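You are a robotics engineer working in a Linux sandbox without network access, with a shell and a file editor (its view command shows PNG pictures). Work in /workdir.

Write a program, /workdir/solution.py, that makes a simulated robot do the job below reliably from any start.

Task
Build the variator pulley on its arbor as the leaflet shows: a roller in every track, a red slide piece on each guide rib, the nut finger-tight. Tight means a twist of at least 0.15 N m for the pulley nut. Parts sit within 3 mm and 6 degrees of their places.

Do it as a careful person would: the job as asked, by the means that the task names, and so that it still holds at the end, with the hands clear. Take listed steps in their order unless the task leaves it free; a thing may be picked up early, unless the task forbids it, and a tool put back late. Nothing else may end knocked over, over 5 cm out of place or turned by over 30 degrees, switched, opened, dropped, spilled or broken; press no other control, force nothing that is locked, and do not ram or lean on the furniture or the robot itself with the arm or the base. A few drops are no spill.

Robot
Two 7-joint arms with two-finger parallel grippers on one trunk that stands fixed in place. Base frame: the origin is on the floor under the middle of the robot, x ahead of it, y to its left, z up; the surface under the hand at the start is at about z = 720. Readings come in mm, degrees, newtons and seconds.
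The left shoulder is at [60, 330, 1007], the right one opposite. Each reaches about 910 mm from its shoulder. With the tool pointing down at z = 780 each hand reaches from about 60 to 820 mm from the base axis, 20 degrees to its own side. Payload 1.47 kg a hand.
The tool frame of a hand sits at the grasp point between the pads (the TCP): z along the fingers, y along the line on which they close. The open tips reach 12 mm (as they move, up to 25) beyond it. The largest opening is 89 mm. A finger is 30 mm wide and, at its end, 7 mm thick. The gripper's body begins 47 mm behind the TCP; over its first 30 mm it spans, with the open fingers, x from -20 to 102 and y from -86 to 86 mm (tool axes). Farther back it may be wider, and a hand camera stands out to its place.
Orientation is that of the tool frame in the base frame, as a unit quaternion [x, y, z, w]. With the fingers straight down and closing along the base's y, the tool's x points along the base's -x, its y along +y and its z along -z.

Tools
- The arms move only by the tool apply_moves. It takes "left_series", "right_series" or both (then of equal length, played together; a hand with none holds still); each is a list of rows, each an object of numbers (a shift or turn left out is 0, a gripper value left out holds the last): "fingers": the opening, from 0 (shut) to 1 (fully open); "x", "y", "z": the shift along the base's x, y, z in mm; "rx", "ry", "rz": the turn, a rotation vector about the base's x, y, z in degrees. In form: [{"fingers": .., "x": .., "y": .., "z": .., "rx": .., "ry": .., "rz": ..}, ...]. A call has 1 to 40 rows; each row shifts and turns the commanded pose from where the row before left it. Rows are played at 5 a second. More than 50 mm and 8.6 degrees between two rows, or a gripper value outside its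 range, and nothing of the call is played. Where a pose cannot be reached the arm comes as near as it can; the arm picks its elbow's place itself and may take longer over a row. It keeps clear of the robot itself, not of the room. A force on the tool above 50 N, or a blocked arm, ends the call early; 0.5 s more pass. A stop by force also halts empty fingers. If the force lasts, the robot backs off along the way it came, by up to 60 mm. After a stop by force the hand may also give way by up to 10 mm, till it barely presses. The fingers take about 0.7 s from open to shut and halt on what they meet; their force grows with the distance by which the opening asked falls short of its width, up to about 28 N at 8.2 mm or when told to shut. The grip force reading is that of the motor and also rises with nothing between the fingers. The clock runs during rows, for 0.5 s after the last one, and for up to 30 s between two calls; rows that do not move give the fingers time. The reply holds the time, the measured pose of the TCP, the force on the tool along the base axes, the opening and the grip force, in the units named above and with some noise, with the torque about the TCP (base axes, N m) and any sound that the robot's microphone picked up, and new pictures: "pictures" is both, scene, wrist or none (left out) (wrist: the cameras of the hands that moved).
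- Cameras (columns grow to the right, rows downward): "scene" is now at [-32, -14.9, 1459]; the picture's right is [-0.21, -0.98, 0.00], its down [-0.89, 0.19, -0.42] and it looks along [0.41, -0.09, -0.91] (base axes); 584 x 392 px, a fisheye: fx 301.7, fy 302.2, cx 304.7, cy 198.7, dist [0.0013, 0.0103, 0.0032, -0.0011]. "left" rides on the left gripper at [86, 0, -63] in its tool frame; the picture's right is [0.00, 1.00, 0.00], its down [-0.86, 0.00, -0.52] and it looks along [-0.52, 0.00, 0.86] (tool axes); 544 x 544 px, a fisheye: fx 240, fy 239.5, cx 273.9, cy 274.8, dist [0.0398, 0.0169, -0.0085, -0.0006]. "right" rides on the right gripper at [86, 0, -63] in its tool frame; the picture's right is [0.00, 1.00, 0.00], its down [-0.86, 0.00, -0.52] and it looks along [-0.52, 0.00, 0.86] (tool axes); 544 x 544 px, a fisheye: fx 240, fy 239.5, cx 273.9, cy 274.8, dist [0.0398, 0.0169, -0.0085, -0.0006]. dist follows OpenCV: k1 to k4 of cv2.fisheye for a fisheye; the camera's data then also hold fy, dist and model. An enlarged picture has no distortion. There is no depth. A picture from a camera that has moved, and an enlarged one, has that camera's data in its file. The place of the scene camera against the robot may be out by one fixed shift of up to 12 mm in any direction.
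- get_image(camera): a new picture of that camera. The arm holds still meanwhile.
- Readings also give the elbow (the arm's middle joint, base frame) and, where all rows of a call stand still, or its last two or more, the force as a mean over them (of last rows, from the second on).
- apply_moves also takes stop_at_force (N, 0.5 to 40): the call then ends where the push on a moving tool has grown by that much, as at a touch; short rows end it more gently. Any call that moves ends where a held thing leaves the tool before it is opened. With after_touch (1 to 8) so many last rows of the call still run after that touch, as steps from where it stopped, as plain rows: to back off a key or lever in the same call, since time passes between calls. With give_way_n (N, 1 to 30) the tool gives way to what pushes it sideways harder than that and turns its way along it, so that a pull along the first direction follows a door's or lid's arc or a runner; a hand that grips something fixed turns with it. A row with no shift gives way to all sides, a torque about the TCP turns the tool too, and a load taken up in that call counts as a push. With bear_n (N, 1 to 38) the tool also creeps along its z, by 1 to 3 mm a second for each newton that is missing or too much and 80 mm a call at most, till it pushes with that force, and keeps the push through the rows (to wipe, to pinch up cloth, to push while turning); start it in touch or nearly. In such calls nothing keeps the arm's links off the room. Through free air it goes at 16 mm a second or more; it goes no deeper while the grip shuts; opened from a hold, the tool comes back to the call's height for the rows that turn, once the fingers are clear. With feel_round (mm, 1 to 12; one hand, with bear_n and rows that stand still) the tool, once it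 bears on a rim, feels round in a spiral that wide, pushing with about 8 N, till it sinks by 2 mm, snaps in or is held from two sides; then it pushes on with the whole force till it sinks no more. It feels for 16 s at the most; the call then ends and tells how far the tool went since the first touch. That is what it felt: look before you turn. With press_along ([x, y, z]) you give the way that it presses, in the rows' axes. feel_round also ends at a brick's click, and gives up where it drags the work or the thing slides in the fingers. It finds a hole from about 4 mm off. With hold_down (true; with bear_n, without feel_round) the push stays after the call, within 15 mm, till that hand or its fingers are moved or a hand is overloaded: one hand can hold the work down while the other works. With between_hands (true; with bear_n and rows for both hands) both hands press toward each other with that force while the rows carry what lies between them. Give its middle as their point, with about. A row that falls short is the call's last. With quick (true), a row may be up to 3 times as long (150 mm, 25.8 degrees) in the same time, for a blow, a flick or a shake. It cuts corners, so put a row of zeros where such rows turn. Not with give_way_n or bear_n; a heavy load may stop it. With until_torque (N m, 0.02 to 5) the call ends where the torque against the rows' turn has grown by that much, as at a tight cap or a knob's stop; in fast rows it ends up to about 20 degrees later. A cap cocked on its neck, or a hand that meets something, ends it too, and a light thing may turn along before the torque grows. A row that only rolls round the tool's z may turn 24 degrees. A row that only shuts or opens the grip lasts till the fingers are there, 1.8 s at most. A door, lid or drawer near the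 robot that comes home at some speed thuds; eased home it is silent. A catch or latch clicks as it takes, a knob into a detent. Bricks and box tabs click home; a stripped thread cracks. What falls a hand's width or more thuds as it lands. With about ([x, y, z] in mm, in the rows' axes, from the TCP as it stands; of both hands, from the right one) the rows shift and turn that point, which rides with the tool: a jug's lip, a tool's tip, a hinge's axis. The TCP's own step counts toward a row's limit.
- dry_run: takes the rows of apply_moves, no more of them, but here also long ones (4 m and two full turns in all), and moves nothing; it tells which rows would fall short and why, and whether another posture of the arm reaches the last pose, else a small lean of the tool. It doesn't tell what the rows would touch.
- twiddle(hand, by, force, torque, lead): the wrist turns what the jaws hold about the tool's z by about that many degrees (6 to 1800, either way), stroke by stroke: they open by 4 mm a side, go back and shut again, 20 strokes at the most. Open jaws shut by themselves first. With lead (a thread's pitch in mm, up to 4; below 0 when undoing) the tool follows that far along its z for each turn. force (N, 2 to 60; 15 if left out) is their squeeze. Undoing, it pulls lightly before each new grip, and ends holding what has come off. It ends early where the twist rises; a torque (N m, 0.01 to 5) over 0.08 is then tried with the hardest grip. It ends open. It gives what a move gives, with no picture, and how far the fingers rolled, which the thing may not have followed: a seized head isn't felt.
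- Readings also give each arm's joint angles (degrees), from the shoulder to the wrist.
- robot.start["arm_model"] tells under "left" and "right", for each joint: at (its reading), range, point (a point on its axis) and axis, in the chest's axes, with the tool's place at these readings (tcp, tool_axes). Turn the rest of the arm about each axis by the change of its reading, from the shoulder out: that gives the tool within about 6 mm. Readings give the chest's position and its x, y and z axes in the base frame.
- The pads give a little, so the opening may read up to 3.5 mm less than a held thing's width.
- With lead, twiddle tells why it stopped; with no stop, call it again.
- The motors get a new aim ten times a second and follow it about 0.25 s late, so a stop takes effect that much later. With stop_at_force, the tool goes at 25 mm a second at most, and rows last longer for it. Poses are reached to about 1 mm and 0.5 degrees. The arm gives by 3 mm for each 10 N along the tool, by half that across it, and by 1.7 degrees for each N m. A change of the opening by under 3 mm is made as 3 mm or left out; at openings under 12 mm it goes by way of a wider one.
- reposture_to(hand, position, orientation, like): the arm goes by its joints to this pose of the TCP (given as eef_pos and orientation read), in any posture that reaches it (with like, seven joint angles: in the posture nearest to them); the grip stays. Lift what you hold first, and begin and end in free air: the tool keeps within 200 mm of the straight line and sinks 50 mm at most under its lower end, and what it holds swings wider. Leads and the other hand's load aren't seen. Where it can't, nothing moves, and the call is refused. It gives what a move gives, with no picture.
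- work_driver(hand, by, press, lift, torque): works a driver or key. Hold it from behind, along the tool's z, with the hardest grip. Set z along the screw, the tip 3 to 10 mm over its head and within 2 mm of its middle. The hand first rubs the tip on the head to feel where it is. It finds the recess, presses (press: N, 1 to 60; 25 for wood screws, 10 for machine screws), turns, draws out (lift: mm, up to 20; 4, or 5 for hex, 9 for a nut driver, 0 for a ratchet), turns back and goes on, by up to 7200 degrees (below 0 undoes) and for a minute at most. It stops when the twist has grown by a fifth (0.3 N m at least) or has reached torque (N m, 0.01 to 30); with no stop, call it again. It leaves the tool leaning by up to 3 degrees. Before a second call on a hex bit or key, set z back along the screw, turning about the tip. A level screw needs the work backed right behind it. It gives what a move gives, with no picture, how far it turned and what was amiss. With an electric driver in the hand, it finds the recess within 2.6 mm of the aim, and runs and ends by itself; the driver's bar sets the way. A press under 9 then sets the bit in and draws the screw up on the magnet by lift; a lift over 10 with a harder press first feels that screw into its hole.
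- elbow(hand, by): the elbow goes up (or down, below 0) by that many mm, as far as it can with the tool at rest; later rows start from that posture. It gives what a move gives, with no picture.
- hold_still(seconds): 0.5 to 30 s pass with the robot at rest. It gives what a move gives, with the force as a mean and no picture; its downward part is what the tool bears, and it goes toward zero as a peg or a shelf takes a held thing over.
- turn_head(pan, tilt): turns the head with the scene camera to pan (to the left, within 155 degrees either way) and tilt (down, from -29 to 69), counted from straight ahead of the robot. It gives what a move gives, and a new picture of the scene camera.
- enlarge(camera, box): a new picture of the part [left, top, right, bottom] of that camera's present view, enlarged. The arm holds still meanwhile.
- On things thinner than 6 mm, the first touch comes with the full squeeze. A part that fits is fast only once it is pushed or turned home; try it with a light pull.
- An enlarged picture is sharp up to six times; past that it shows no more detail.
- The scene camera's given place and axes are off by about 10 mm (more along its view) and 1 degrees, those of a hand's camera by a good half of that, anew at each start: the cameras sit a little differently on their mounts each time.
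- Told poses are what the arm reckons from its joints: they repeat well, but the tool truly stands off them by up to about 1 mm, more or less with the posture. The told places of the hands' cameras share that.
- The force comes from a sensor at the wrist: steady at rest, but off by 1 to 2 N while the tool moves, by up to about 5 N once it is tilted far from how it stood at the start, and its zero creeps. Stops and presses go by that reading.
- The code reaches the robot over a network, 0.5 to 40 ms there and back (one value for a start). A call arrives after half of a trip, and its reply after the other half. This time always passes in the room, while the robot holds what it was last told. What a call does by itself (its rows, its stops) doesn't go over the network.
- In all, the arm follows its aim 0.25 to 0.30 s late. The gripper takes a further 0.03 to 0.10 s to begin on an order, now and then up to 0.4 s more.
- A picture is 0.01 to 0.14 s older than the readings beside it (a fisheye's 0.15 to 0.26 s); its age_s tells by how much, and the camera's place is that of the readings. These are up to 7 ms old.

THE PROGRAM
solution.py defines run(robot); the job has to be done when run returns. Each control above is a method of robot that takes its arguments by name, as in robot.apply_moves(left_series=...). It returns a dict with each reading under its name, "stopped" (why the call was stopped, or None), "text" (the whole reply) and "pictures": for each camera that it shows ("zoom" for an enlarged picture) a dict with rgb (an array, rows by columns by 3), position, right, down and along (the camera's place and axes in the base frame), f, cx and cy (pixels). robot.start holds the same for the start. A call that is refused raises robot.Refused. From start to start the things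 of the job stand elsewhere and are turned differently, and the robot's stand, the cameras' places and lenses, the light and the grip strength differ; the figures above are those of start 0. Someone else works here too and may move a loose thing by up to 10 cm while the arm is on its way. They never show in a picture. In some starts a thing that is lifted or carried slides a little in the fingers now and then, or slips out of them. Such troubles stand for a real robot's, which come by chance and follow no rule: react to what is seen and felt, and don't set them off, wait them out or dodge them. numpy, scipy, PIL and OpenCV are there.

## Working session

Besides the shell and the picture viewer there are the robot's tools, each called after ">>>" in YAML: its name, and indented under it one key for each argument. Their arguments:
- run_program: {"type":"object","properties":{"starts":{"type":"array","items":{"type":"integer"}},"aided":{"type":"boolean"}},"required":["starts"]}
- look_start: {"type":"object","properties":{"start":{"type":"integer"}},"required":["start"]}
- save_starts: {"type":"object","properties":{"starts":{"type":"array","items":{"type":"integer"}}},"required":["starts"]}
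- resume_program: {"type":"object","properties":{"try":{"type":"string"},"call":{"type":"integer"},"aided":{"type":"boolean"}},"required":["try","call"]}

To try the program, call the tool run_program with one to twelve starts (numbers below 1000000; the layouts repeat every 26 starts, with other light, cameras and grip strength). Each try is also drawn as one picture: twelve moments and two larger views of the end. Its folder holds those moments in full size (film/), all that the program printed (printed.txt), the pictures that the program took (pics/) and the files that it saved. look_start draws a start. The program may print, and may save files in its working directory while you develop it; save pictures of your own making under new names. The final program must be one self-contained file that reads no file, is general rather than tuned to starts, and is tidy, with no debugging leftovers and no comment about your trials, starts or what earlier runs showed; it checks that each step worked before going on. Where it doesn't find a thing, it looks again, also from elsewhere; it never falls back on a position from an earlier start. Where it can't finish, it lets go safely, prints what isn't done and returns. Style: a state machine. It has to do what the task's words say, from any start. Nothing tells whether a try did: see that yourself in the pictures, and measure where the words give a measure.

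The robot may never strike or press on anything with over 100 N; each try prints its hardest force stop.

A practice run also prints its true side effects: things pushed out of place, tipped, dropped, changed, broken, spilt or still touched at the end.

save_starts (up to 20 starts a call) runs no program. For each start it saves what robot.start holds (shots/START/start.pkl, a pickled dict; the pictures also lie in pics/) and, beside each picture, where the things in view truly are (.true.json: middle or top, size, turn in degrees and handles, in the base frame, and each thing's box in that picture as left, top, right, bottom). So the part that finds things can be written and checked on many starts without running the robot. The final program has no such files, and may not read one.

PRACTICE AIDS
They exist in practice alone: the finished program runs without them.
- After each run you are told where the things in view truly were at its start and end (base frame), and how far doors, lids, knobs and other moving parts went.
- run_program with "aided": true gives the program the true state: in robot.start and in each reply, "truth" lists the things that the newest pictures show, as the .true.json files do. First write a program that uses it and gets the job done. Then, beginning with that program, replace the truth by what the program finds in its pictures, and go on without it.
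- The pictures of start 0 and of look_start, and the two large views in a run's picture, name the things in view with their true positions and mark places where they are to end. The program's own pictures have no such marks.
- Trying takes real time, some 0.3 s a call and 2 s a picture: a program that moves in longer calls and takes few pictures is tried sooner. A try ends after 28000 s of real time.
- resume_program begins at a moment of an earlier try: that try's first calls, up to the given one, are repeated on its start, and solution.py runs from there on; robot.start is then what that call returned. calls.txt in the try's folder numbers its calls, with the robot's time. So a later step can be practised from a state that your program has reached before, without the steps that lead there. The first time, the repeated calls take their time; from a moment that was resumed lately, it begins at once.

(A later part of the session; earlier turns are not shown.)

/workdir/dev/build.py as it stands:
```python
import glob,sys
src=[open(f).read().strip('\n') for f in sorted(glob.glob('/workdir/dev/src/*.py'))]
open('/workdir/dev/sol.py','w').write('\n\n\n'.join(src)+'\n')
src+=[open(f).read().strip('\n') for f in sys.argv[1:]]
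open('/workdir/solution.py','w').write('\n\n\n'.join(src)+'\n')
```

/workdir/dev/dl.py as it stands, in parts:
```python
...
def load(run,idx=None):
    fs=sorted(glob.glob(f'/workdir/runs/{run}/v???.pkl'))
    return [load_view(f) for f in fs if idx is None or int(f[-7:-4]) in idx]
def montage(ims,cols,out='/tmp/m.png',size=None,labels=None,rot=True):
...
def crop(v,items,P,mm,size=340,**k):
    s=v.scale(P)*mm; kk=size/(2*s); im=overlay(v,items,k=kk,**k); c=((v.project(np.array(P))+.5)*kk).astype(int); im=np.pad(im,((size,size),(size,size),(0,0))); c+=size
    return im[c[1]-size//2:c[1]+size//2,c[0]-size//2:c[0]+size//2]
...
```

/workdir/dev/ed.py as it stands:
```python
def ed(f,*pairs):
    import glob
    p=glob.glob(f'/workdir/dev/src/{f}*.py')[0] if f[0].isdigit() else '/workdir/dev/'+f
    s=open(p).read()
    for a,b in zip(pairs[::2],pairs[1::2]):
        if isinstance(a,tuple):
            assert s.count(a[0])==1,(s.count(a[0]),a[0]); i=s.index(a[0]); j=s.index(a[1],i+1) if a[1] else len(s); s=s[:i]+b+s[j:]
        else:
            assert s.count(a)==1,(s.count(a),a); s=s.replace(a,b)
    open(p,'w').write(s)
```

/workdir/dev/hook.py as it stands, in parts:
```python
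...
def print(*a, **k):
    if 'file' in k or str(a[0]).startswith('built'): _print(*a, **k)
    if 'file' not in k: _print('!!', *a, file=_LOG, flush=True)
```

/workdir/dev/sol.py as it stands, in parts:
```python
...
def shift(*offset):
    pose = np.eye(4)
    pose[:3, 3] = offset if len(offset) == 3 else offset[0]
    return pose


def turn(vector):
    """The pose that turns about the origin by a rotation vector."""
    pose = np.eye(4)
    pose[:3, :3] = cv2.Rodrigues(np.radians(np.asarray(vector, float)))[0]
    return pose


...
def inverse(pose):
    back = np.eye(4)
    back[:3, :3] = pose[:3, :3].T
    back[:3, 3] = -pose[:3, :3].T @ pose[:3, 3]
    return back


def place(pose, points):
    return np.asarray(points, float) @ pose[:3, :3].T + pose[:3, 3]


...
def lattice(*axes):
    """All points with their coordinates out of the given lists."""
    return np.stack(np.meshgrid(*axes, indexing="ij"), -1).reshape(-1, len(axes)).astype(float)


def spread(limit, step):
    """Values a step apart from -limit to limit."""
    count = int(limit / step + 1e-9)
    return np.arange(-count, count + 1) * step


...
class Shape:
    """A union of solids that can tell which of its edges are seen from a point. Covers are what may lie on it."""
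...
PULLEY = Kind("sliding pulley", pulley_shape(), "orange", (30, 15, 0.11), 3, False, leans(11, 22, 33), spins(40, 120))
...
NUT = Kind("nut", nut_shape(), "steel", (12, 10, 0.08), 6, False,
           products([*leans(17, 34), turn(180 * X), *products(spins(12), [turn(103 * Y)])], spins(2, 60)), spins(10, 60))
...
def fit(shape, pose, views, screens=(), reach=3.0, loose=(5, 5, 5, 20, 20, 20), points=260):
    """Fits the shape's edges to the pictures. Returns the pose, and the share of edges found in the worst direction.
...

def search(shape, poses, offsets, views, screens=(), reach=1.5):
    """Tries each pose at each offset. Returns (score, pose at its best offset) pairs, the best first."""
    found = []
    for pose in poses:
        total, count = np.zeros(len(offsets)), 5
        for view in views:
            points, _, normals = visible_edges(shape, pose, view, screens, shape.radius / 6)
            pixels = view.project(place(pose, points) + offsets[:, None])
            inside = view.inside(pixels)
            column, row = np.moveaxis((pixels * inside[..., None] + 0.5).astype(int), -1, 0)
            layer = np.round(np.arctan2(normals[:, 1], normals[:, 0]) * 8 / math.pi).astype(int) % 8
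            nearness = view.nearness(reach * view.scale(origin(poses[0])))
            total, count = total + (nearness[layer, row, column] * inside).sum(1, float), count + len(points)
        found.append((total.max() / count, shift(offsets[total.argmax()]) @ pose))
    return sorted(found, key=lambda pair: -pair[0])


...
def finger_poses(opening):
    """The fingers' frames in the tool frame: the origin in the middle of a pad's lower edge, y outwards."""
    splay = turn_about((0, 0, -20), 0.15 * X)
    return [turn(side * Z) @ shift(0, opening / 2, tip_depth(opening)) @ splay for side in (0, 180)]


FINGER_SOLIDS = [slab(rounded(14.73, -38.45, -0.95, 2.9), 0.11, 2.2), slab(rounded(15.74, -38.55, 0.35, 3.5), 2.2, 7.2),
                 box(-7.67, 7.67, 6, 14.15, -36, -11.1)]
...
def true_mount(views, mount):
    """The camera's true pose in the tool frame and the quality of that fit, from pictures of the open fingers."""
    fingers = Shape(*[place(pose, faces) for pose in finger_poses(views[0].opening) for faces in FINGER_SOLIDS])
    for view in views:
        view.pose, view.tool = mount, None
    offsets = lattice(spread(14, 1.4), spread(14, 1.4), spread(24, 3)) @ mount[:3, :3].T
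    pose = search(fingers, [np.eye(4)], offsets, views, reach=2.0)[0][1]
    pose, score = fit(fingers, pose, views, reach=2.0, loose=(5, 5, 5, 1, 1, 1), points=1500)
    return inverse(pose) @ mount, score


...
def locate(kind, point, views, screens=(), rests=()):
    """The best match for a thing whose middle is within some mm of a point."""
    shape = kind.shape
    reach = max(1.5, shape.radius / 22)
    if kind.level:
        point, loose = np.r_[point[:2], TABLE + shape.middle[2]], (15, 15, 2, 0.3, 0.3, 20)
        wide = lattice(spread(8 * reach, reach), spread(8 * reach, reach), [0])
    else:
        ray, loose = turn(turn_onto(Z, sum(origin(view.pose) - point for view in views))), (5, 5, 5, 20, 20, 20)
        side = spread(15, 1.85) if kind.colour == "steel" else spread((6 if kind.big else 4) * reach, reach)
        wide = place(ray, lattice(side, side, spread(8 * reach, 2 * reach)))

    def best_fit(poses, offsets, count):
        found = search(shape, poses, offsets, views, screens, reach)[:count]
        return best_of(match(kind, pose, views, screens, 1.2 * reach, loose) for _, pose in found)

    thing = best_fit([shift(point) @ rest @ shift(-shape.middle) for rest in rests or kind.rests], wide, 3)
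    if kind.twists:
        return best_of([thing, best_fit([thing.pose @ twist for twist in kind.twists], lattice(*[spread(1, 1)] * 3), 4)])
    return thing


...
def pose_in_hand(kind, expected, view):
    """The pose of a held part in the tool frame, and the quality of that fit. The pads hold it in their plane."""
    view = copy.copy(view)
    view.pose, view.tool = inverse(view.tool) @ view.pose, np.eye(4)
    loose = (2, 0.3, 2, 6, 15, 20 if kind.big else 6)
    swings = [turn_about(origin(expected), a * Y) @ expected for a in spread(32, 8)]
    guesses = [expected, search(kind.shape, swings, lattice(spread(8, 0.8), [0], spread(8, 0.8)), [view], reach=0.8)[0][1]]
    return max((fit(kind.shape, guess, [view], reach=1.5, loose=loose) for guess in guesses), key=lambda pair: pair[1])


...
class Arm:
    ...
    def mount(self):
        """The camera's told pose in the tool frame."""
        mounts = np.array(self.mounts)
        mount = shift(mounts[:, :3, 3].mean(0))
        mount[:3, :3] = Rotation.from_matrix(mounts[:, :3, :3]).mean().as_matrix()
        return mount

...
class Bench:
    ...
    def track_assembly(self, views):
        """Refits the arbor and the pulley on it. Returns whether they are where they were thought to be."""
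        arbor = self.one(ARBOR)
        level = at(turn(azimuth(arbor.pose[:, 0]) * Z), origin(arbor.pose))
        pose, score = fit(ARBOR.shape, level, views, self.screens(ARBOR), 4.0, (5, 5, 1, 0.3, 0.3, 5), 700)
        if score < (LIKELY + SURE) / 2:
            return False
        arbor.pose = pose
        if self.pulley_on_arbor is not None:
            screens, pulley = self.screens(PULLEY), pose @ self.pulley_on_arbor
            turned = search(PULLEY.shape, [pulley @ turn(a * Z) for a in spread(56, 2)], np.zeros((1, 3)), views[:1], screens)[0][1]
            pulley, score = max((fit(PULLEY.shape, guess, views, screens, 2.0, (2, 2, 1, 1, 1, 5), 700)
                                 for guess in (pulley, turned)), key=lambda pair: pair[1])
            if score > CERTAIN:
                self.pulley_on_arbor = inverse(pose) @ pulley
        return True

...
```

```bash
cd /workdir/dev; python3 - <<'E'
from ed import ed
ed('25', '''    offsets = lattice(spread(14, 1.4), spread(14, 1.4), spread(24, 3)) @ mount[:3, :3].T
    pose = search(fingers, [np.eye(4)], offsets, views, reach=2.0)[0][1]
    pose, score = fit(fingers, pose, views, reach=2.0, loose=(5, 5, 5, 1, 1, 1), points=1500)
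    return inverse(pose) @ mount, score
''','''    offsets = lattice(spread(17, 1.4), spread(17, 1.4), spread(30, 3)) @ mount[:3, :3].T
    ways = (0 * X, X, -X, Y, -Y, Z, -Z)
    guesses = [guess for _, guess in search(fingers, [turn(1.2 * way) for way in ways], offsets, views, reach=2.0)]
    for _ in range(2):
        pose, score = best_fit(fingers, guesses, views, (), 2.0, (5, 5, 5, 1, 1, 1), 1500)
        guesses = [change @ pose for way in ways for change in (shift(1.5 * way), turn(1.5 * way))]
    return inverse(pose) @ mount, score
''')
ed('20','''def search(shape, poses''','''def best_fit(shape, guesses, *terms):
    """Edges that run side by side can catch a fit, so it is tried from several guesses."""
    return max((fit(shape, guess, *terms) for guess in guesses), key=lambda pair: pair[1])


def search(shape, poses''')
ed('27','''    return max((fit(kind.shape, guess, [view], reach=1.5, loose=loose) for guess in guesses), key=lambda pair: pair[1])''',
'''    return best_fit(kind.shape, guesses, [view], (), 1.5, loose)''',
'def best_fit(poses, offsets, count)','def best_match(poses, offsets, count)','thing = best_fit([shift','thing = best_match([shift','[thing, best_fit([thing','[thing, best_match([thing')
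ed('35','''            pulley, score = max((fit(PULLEY.shape, guess, views, screens, 2.0, (2, 2, 1, 1, 1, 5), 700)
                                 for guess in (pulley, turned)), key=lambda pair: pair[1])''','''            pulley, score = best_fit(PULLEY.shape, (pulley, turned), views, screens, 2.0, (2, 2, 1, 1, 1, 5), 700)''')
E
cd /workdir; python3 dev/build.py; cat dev/hook.py | head -120; cat > dev/t_cal2.py <<'E'
import os
ways=(0*X,X,-X,Y,-Y,Z,-Z)
for name,idx in [('036_start212',[3,4]),('036_start217',[3,4]),('036_start214',[3,4]),('030_start114',[1,2]),('034_start132',[1,2]),('034_start149',[3,4]),('036_start222',[3,4]),('035_start202',[3,4])]:
    vs=load(name,idx); mount=inverse(vs[0].tool)@vs[0].told
    t=time.time();m,s=true_mount(vs,mount); t=time.time()-t
    fingers = Shape(*[place(pose, faces) for pose in finger_poses(vs[0].opening) for faces in FINGER_SOLIDS])
    offsets = lattice(spread(17, 1.4), spread(17, 1.4), spread(30, 3)) @ mount[:3, :3].T
    print(name,'%.2f t %.1f'%(s,t))
    for _,g in search(fingers,[turn(1.2*w) for w in ways],offsets,vs,reach=2.0):
        p,sc=fit(fingers,g,vs,(),2.0,(5,5,5,1,1,1),1500)
        if sc<s-0.05: print('   from %.2f:'%sc,' '.join('%02d'%(100*fit(fingers,c@p,vs,(),2.0,(5,5,5,1,1,1),1500)[1]) for w in ways for c in (shift(1.5*w),turn(1.5*w))))
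E
dev/py < dev/t_cal2.py
```

```text
import io as _io, base64 as _b64, zlib as _zlib, traceback as _tb
_KINDS = {k.name: k for k in (*SMALL_PARTS, *BIG_THINGS)}
_R = [None]; _JOB = [None]
class _P(_pickle.Pickler):
    def persistent_id(s, o):
        if isinstance(o, Kind): return ('k', o.name)
        if isinstance(o, Seat): return ('s', SEATS.index(o))
        if isinstance(o, Tap): return ('r',)
        if isinstance(o, State): return ('e', o.name)
        if isinstance(o, type) and o.__name__ in globals() and globals()[o.__name__] is o: return ('c', o.__name__)
        if isinstance(o, np.ndarray) and o.dtype == np.uint8 and o.ndim == 3: return ('i', o.shape)
class _U(_pickle.Unpickler):
    def persistent_load(s, p):
        return {'k': lambda: _KINDS[p[1]], 's': lambda: SEATS[p[1]], 'r': lambda: _R[0], 'e': lambda: State[p[1]], 'c': lambda: globals()[p[1]], 'i': lambda: np.zeros(p[1], np.uint8)}[p[0]]()
def _ps(p):
    return '[%.1f %.1f %.1f] tilt %.1f yaw %.1f' % (*p[:3, 3], angle(p[:3, 2], Z), azimuth(p[:, 0]))
def _ts(p):
    s, l = spin_and_lean(p)
    return '[%.1f %.1f %.1f] spin %.0f lean %.0f@%.0f' % (*p[:3, 3], s, np.linalg.norm(l), azimuth(p[:, 2]))
def _dp(a, b):
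    d = inverse(a) @ b
    return 'd[%.2f %.2f %.2f] r[%.1f %.1f %.1f]' % (*d[:3, 3], *rotation_vector(d))
def _wrap(owner, name, after):
    old = owner[name] if isinstance(owner, dict) else getattr(owner, name)
    def new(*a, **k):
        t = _time.process_time(); r = old(*a, **k); after(r, _time.process_time() - t, *a); return r
    owner.__setitem__(name, new) if isinstance(owner, dict) else setattr(owner, name, new)
_FITS = []
def _hooks():
    G = globals()
    _wrap(Arm, 'look', lambda v, t, arm, pts, *a: log('   view', save_view(v, arm=arm.name, P=np.array(pts), grey=v.grey, call=_R[0].n, state=_JOB[0].state.name), 'call', _R[0].n, np.round(pts[0])))
    _wrap(G, 'fit', lambda r, t, shape, pose, *a: _FITS.append((shape, pose, r)))
    _wrap(G, 'true_mount', lambda r, t, v, m: log('   mount', _dp(m, r[0]), '%.2f' % r[1]))
    _wrap(G, 'locate', lambda r, t, kind, point, *a: (log('   locate', kind.name, np.round(point), _ps(r.pose), 'score %.2f' % r.score, 't %.1f' % t), _FITS.clear()))
    _wrap(G, 'pose_in_hand', lambda r, t, kind, e, *a: (log('   in hand', kind.name, 'd', origin(r[0]) - origin(e), 'r', rotation_vector(r[0] @ inverse(e)), 'score %.2f' % r[1]), _FITS.clear()))
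    _wrap(G, 'plan_carry', lambda c, t, *a: log('   plan', *((c.arm.name, c.thing.kind.name, 'w', c.grips.width, 'seat' if c.to_seat else 'STAGE', 'pick', _ts(c.pick), 'put', _ts(c.put), 'part in tool', origin(inverse(c.pick) @ c.thing.pose)) if c else (None,)), 't %.1f' % t))
    def fits(tag):
        def show(r, t, *a):
            for shape, pose, (p, sc) in _FITS[:2]: log('  ', tag, *[n for n, k in _KINDS.items() if k.shape is shape], _ps(p), _dp(pose, p), 'score %.2f' % sc)
            _FITS.clear()
        return show
    _wrap(Bench, 'track_assembly', fits('track')); _wrap(Bench, 'sight', lambda r, t, b, s, *a: (_FITS.clear(), log('   sight', r.kind.name, _ps(r.pose), _dp(b.seat_pose(s), r.pose), 'score %.2f' % r.score))); _wrap(Bench, 'study', lambda *a: _FITS.clear()); _wrap(G, 'plan_nudge', lambda r, t, *a: log('   nudge', _ts(r[0]), _ts(r[1]), 't %.1f' % t))
    _wrap(Bench, 'note_leads', lambda r, t, b, v, *a: (v.tool is None and save_view(v, grey=v.grey, arm='head'), log('   leads', *['%s(%.0f,%.0f)%.1f' % (l.colour, *l.point[:2], l.likeness) for l in b.leads])))
    _wrap(Job, 'replan_put', lambda r, t, j: log('   put', j.carry.to_seat, _ts(j.carry.put)))
Bench.berth = 0
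RESUME = None; STOP = lambda job: False; ON_RESUME = lambda job: None
def _peek(blob): return _U(_io.BytesIO(_zlib.decompress(_b64.b64decode(blob)))).load().arm
FUMBLE = {}; _DICE = np.random.default_rng()
def _fumble(job):
    c = job.carry
    if job.state is State.AIM and job.holding and FUMBLE.get(SEATS.index(job.seat), 0) > 0:
        FUMBLE[SEATS.index(job.seat)] -= 1
        high = job.arm.hover(c.put); off = _DICE.uniform(0, 70 if c.thing.kind.big else 35) * unit(origin(job.arm.pose) - origin(high))
        job.arm.travel(shift(off) @ high, job.bench.relief(), step=25)
        log('!! FUMBLE', off.round()); job.arm.grip(c.grips.width + 8); job.arm.grip(0)
def run(robot):
    robot = _R[0] = Tap(robot); _hooks()
    if RESUME:
        robot.clock, robot.n, name, blob = min(RESUME, key=lambda r: abs(r[0] - robot.start['clock']) + distance(shift(robot.start.get(_peek(r[3]).name + '_eef_pos', origin(_peek(r[3]).pose))), _peek(r[3]).pose))
        job = _U(_io.BytesIO(_zlib.decompress(_b64.b64decode(blob)))).load(); job.name = name; job.built0 = len(job.bench.built); job.steps = 0
        log('resumed', name, robot.n)
        for arm in job.arms:
            if arm.name + '_eef_pos' in robot.start: arm.read(robot.start)
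        _JOB[0] = job; ON_RESUME(job)
    else: job = _JOB[0] = Job(robot)
    snaps = {}; t0 = _time.time()
    try:
        while job.state is not State.DONE:
            b = _io.BytesIO(); _P(b).dump(job); snaps[robot.n] = _zlib.compress(b.getvalue()); _pickle.dump(snaps, open('snaps.pkl', 'wb'))
            log('==', job.state.name, job.seat and '%s %d' % (job.seat.kind.name, SEATS.index(job.seat)), 'call', robot.n, 'clock', robot.clock, 'real %.0f' % (_time.time() - t0))
            if robot.truth and job.seat and job.troubles and job.state.name in ('PICK', 'RECOVER', 'NUDGE', 'WITHDRAW'):
                log('   truth', *['%s t%s' % (np.round(t['centre']).astype(int), t.get('tilt')) for t in robot.truth if 'centre' in t and job.seat.kind.name.split()[-1] in t['name'].replace('pulley ', '') and 'board' not in t['name']])
            if STOP(job) or _os.path.exists('/workdir/STOP'): break
            _fumble(job); job.step()
    except Exception:
        log(_tb.format_exc()); print(_tb.format_exc()[-500:])
    print('built', len(job.bench.built))
_print = print
def print(*a, **k):
    if 'file' in k or str(a[0]).startswith('built'): _print(*a, **k)
    if 'file' not in k: _print('!!', *a, file=_LOG, flush=True)
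036_start212 0.45 t 1.2
   from 0.30: 29 29 29 29 29 45 45 28 29 29 29 45 45 29
   from 0.29: 29 29 29 29 29 45 45 28 29 29 29 45 45 29
   from 0.29: 28 28 28 28 28 45 45 29 28 29 29 45 45 29
   from 0.29: 28 28 28 29 28 45 45 29 28 29 28 45 45 29
   from 0.26: 45 45 45 45 45 45 45 45 25 45 45 45 25 45
036_start217 0.40 t 1.3
   from 0.22: 40 40 40 25 40 40 40 40 28 40 40 40 21 40
   from 0.25: 40 40 25 40 40 25 25 40 40 25 25 25 40 40
   from 0.20: 40 40 40 26 40 40 39 40 26 40 40 40 20 40
   from 0.21: 40 40 40 27 40 40 23 40 26 40 40 40 20 40
   from 0.27: 40 40 40 40 40 40 40 40 40 40 40 40 20 40
   from 0.25: 40 40 40 37 40 40 40 40 34 40 40 40 19 40
036_start214 0.41 t 1.3
   from 0.32: 40 40 40 32 32 40 40 41 32 32 24 40 40 40
   from 0.30: 40 40 40 40 40 28 29 41 40 40 27 40 24 40
   from 0.32: 40 40 40 32 32 40 40 41 32 32 24 40 40 40
030_start114 0.43 t 1.3
   from 0.28: 42 42 42 42 42 27 27 43 42 42 27 31 42 42
   from 0.28: 42 42 42 42 42 27 27 43 42 42 27 42 42 42
   from 0.28: 42 42 42 42 42 27 27 43 42 42 27 42 42 42
034_start132 0.48 t 1.4
   from 0.31: 47 47 47 47 47 47 47 47 47 47 47 47 47 47
   from 0.27: 47 47 47 47 47 47 47 47 47 47 47 47 47 47
   from 0.22: 47 47 47 47 47 27 21 47 47 47 47 47 21 47
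034_start149 0.41 t 1.5
   from 0.23: 40 40 40 23 40 40 40 40 23 39 40 40 23 40
   from 0.27: 40 40 26 26 40 40 40 40 26 26 26 40 40 25
036_start222 0.46 t 1.4
   from 0.29: 29 29 29 29 29 45 45 29 29 29 29 45 45 29
   from 0.28: 29 29 29 29 29 45 45 27 29 29 29 45 45 29
035_start202 0.42 t 1.4
   from 0.28: 42 42 28 28 42 42 42 41 28 27 28 41 42 27
   from 0.26: 42 42 42 41 42 42 42 41 42 42 42 41 26 42
```

```bash
cd /workdir; grep -n "FUMBLE" runs/036_start216/log.txt | tail -1; n=$(grep -n "FUMBLE" runs/036_start216/log.txt | tail -1 | cut -d: -f1); tail -n +$n runs/036_start216/log.txt | grep -E "view|locate nut|track arbor" | awk '/view/{v=v" "$2; next} {print v, $0; v=""}' | grep -E "\[7[34][0-9]\.[0-9] (9|10|11)[0-9]\." | cut -c1-170 | head -12;  tail -n +$((n-30)) runs/036_start216/log.txt | grep "track arbor" | head -1; cat dev/src/15_parts.py | sed -n 60,178p
```

```text
729:!! FUMBLE [ -0. -15.   0.]
 383 384    locate nut [747. 110. 732.] [739.6 106.8 732.4] tilt 0.2 yaw 7.6 score 0.39 t 2.2
    locate nut [747. 110. 732.] [739.6 106.8 732.4] tilt 0.2 yaw 7.6 score 0.39 t 12.7
 385 386    locate nut [747. 101. 732.] [731.8 92.3 727.3] tilt 134.2 yaw 103.9 score 0.03 t 2.6
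   track arbor [702.3 161.2 720.4] tilt 0.2 yaw -127.9 d[-0.39 0.16 0.52] r[-0.1 0.1 -0.3] score 0.55


def leans(*angles):
    """No lean, and leans by these angles to all sides."""
    return [np.eye(4)] + [turn(a * heading(side)) for a in angles for side in np.arange(0, 360, 360 / round(a / 2.7))]


def products(*lists):
    return [reduce(np.matmul, poses) for poses in itertools.product(*lists)]


@dataclass(eq=False)
class Kind:
    """A kind of thing: how it looks, and how it may lie."""

    name: str
    shape: Shape
    colour: str
    blob: tuple
    folds: int
    reversible: bool
    rests: list
    twists: list = ()

    @property
    def big(self):
        return self.shape.radius > 30

    @property
    def level(self):
        return self.shape.radius > 80

    @property
    def tumbles(self):
        """Turns of every sort, for a part that has fallen and got caught."""
        return products(leans(*np.arange(22.5, 91 if self.reversible else 160, 22.5)), spins(max(16 // self.folds, 1), 360 / self.folds))

    def alike(self, pose):
        """All the poses in which it would lie just the same."""
        if self.folds == ROUND:
            pose = pose @ turn(azimuth(pose[2]) * Z)
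        return pose @ np.array(products(spins(self.folds), [np.eye(4), turn(180 * X)][:1 + self.reversible]))


ON_ITS_SIDE = products(spins(12, 180), [turn(a * Y) for a in (72, 90, 108)])
ASKEW = [turn(a * Z) for a in spread(45, 3)]
ARBOR = Kind("arbor", arbor_shape(), "teal", (11, 88, 0.16), 2, False, spins(1), spins(60, 180))
PULLEY = Kind("sliding pulley", pulley_shape(), "orange", (30, 15, 0.11), 3, False, leans(11, 22, 33), spins(40, 120))
PLATE = Kind("ramp plate", plate_shape(), "black", (19, 45, 0.55), 3, False, leans(12, 24, 36), spins(40, 120))
WASHER = Kind("washer", Shape(mirrored([(13.02, 0.85), (6.4, 0.85)])), "brass", (12, 13, 0.35), ROUND, True, leans(17, 34))
SLEEVE = Kind("steel sleeve", Shape(mirrored([(10.08, 14.1), (9.14, 15.04), (7.29, 15.04), (6.34, 14.1)])), "steel",
              (12, 10, 0.08), ROUND, True, leans(16) + ON_ITS_SIDE)
ROLLER = Kind("roller", Shape(mirrored([(7.97, 5.96), (7.4, 6.53), (4.88, 6.53)]), mirrored([(5.4, 6.3), (1.46, 6.3)], 16)),
              "blue", (12, 9, 0.3), ROUND, True, leans(18) + ON_ITS_SIDE)
SLIDE = Kind("slide piece", slide_shape(), "red", (12, 9, 0.25), 1, True,
             products(spins(24), [*leans(17), turn(90 * X), turn(90 * Y), turn(-90 * Y)]),
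             products(spins(4), [np.eye(4), turn(90 * X), turn(90 * Y), turn(-90 * Y)]))
NUT = Kind("nut", nut_shape(), "steel", (12, 10, 0.08), 6, False,
           products([*leans(17, 34), turn(180 * X), *products(spins(12), [turn(103 * Y)])], spins(2, 60)), spins(10, 60))
ROLLER_BOARD = Kind("roller board", Shape(
    box(-125, 125, -90, 90, 0, 8), box(94, 106, -22, 80, 8, 16), place(shift(50, 55, 14), mirrored([(4.7, 6), (0, 6)], 16)),
    *[box(x - 1.3, x + 1.3, -80, 80, 8, 10.5) for x in (-40, -55, -87, -102)]), "wood", (8, 100, 0.45), 1, False, ASKEW)
PULLEY_BOARD = Kind("pulley board", Shape(
    box(-125, 125, -80, 80, 0, 8), *[box(x - 4, x + 4, -70, 70, 8, 16) for x in (90, 38, -47, -77)]), "wood", (8, 100, 0.45), 1, False, ASKEW)

SMALL_PARTS = (ROLLER, SLIDE, WASHER, SLEEVE, NUT)
BIG_THINGS = (ARBOR, ROLLER_BOARD, PULLEY_BOARD, PULLEY, PLATE)

# In the frame of the roller board: the leaflet, the crates, the brush, the engine and its stand.
SURROUNDINGS = Shape(*[box(176 + 0.54 * z, 500, -200, 290, z, z + 6) for z in range(0, 300, 6)],
                     box(225, 500, 290, 800, 0, 350), box(130, 500, 680, 900, 0, 100),
                     box(110, 500, -800, -260, 0, 520), box(88, 500, -800, -198, 0, 212))


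@dataclass(eq=False)
class Thing:
    kind: Kind
    pose: np.ndarray
    score: float = 0.0

    @property
    def middle(self):
        return place(self.pose, self.kind.shape.middle)

    def near(self, point):
        return apart(self.middle, point) < 12 + self.kind.shape.radius / 2.5


@dataclass(eq=False)
class Seat:
    """A part's place in the leaflet, in the frame of the arbor or of the sliding pulley.

    entry is the height over it at which the part meets what guides it, fall how far it may be left
    to slide down by itself, and offsets where it is let go, from the seat.
    """

    kind: Kind
    carrier: Kind
    pose: np.ndarray
    entry: float
    fall: float
    offsets: tuple = (0 * X,)

    @property
    def on_shaft(self):
        return self.kind not in (ROLLER, SLIDE)


PULLEY_SEAT = Seat(PULLEY, ARBOR, shift(0, 0, 43) @ turn(90 * Z), 30, 15)
SEATS = [
    Seat(WASHER, ARBOR, shift(0, 0, 42), 57, 46),
    Seat(SLEEVE, ARBOR, shift(0, 0, 58), 55, 30),
    PULLEY_SEAT,
    *[Seat(ROLLER, PULLEY, spin @ turn(30 * Z) @ shift(23.5, 0, 15.7) @ turn(90 * X), 9.6, 7.5, [run * X for run in range(1, 8)])
      for spin in spins(6)],
    *[Seat(SLIDE, PULLEY, spin @ shift(40.6, 0, 25.8), 11.6, 2) for spin in spins(3)],
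    Seat(PLATE, PULLEY, shift(0, 0, 25), 25, 1),
    Seat(WASHER, ARBOR, shift(0, 0, 80), 19, 10),
    Seat(NUT, ARBOR, shift(0, 0, 81), 17, 2, (7.6 * Z,))]
```

```bash
cd /workdir; n=$(grep -n "view 383" runs/036_start216/log.txt | cut -d: -f1); sed -n "$n,$((n+16))p" runs/036_start216/log.txt | cut -c1-140; sed -n 729,760p runs/036_start216/log.txt | grep -E "leads|truth" | cut -c1-300; dev/py <<'E'
vs=load('036_start216',[383,384,385,386])
P=np.array([740,106,738.])
p=shift(739.6,106.8,732.4)@turn(7.6*Z)
ims=[crop(v,[(NUT.shape,p)],P,45) for v in vs]
montage(ims,4)
E
```

```text
   view 383 call 1495 [713.  92. 744.]
   view 384 call 1498 [713.  92. 744.]
   locate nut [747. 110. 732.] [739.6 106.8 732.4] tilt 0.2 yaw 7.6 score 0.39 t 2.2
   locate nut [747. 110. 732.] [739.6 106.8 732.4] tilt 0.2 yaw 7.6 score 0.39 t 12.7
   view 385 call 1501 [740. 107. 739.]
   view 386 call 1504 [740. 107. 739.]
   locate nut [747. 101. 732.] [731.8 92.3 727.3] tilt 134.2 yaw 103.9 score 0.03 t 2.6
   view 387 call 1507 [634. 153. 744.]
   view 388 call 1510 [634. 153. 744.]
   locate nut [634. 153. 744.] [651.9 164.1 739.5] tilt 94.1 yaw -78.7 score 0.02 t 2.7
   locate nut [634. 153. 744.] [624.9 173.9 744.7] tilt 92.6 yaw 52.1 score 0.15 t 18.0
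   view 389 call 1513 [634. 153. 744.]
   view 390 call 1516 [634. 153. 744.]
   locate nut [634. 153. 744.] [626.2 172.4 737.7] tilt 105.2 yaw 69.1 score 0.11 t 5.5
   locate nut [634. 153. 744.] [629.9 171.8 750.4] tilt 66.3 yaw 54.3 score 0.09 t 36.9
   view 391 call 1519 [660. 160. 728.]
   leads orange(708,161)1.2 black(781,184)1.1 black(704,158)1.5 black(810,265)1.8 black(757,244)1.3 black(824,-111)1.1 black(767,-634)1.3 br
   truth [740 106 738] t0
   leads steel(757,41)1.1 orange(708,161)1.2 steel(671,360)1.4 steel(643,324)1.0 black(781,184)1.1 steel(512,20)1.4 steel(641,385)2.0 steel(682,395)1.4 steel(643,365)1.1 steel(718,440)1.0 steel(221,178)1.4 steel(221,122)1.1 steel(234,46)1.0 black(704,158)1.5 steel(702,159)inf red(743,158)1.0 brass(6
```

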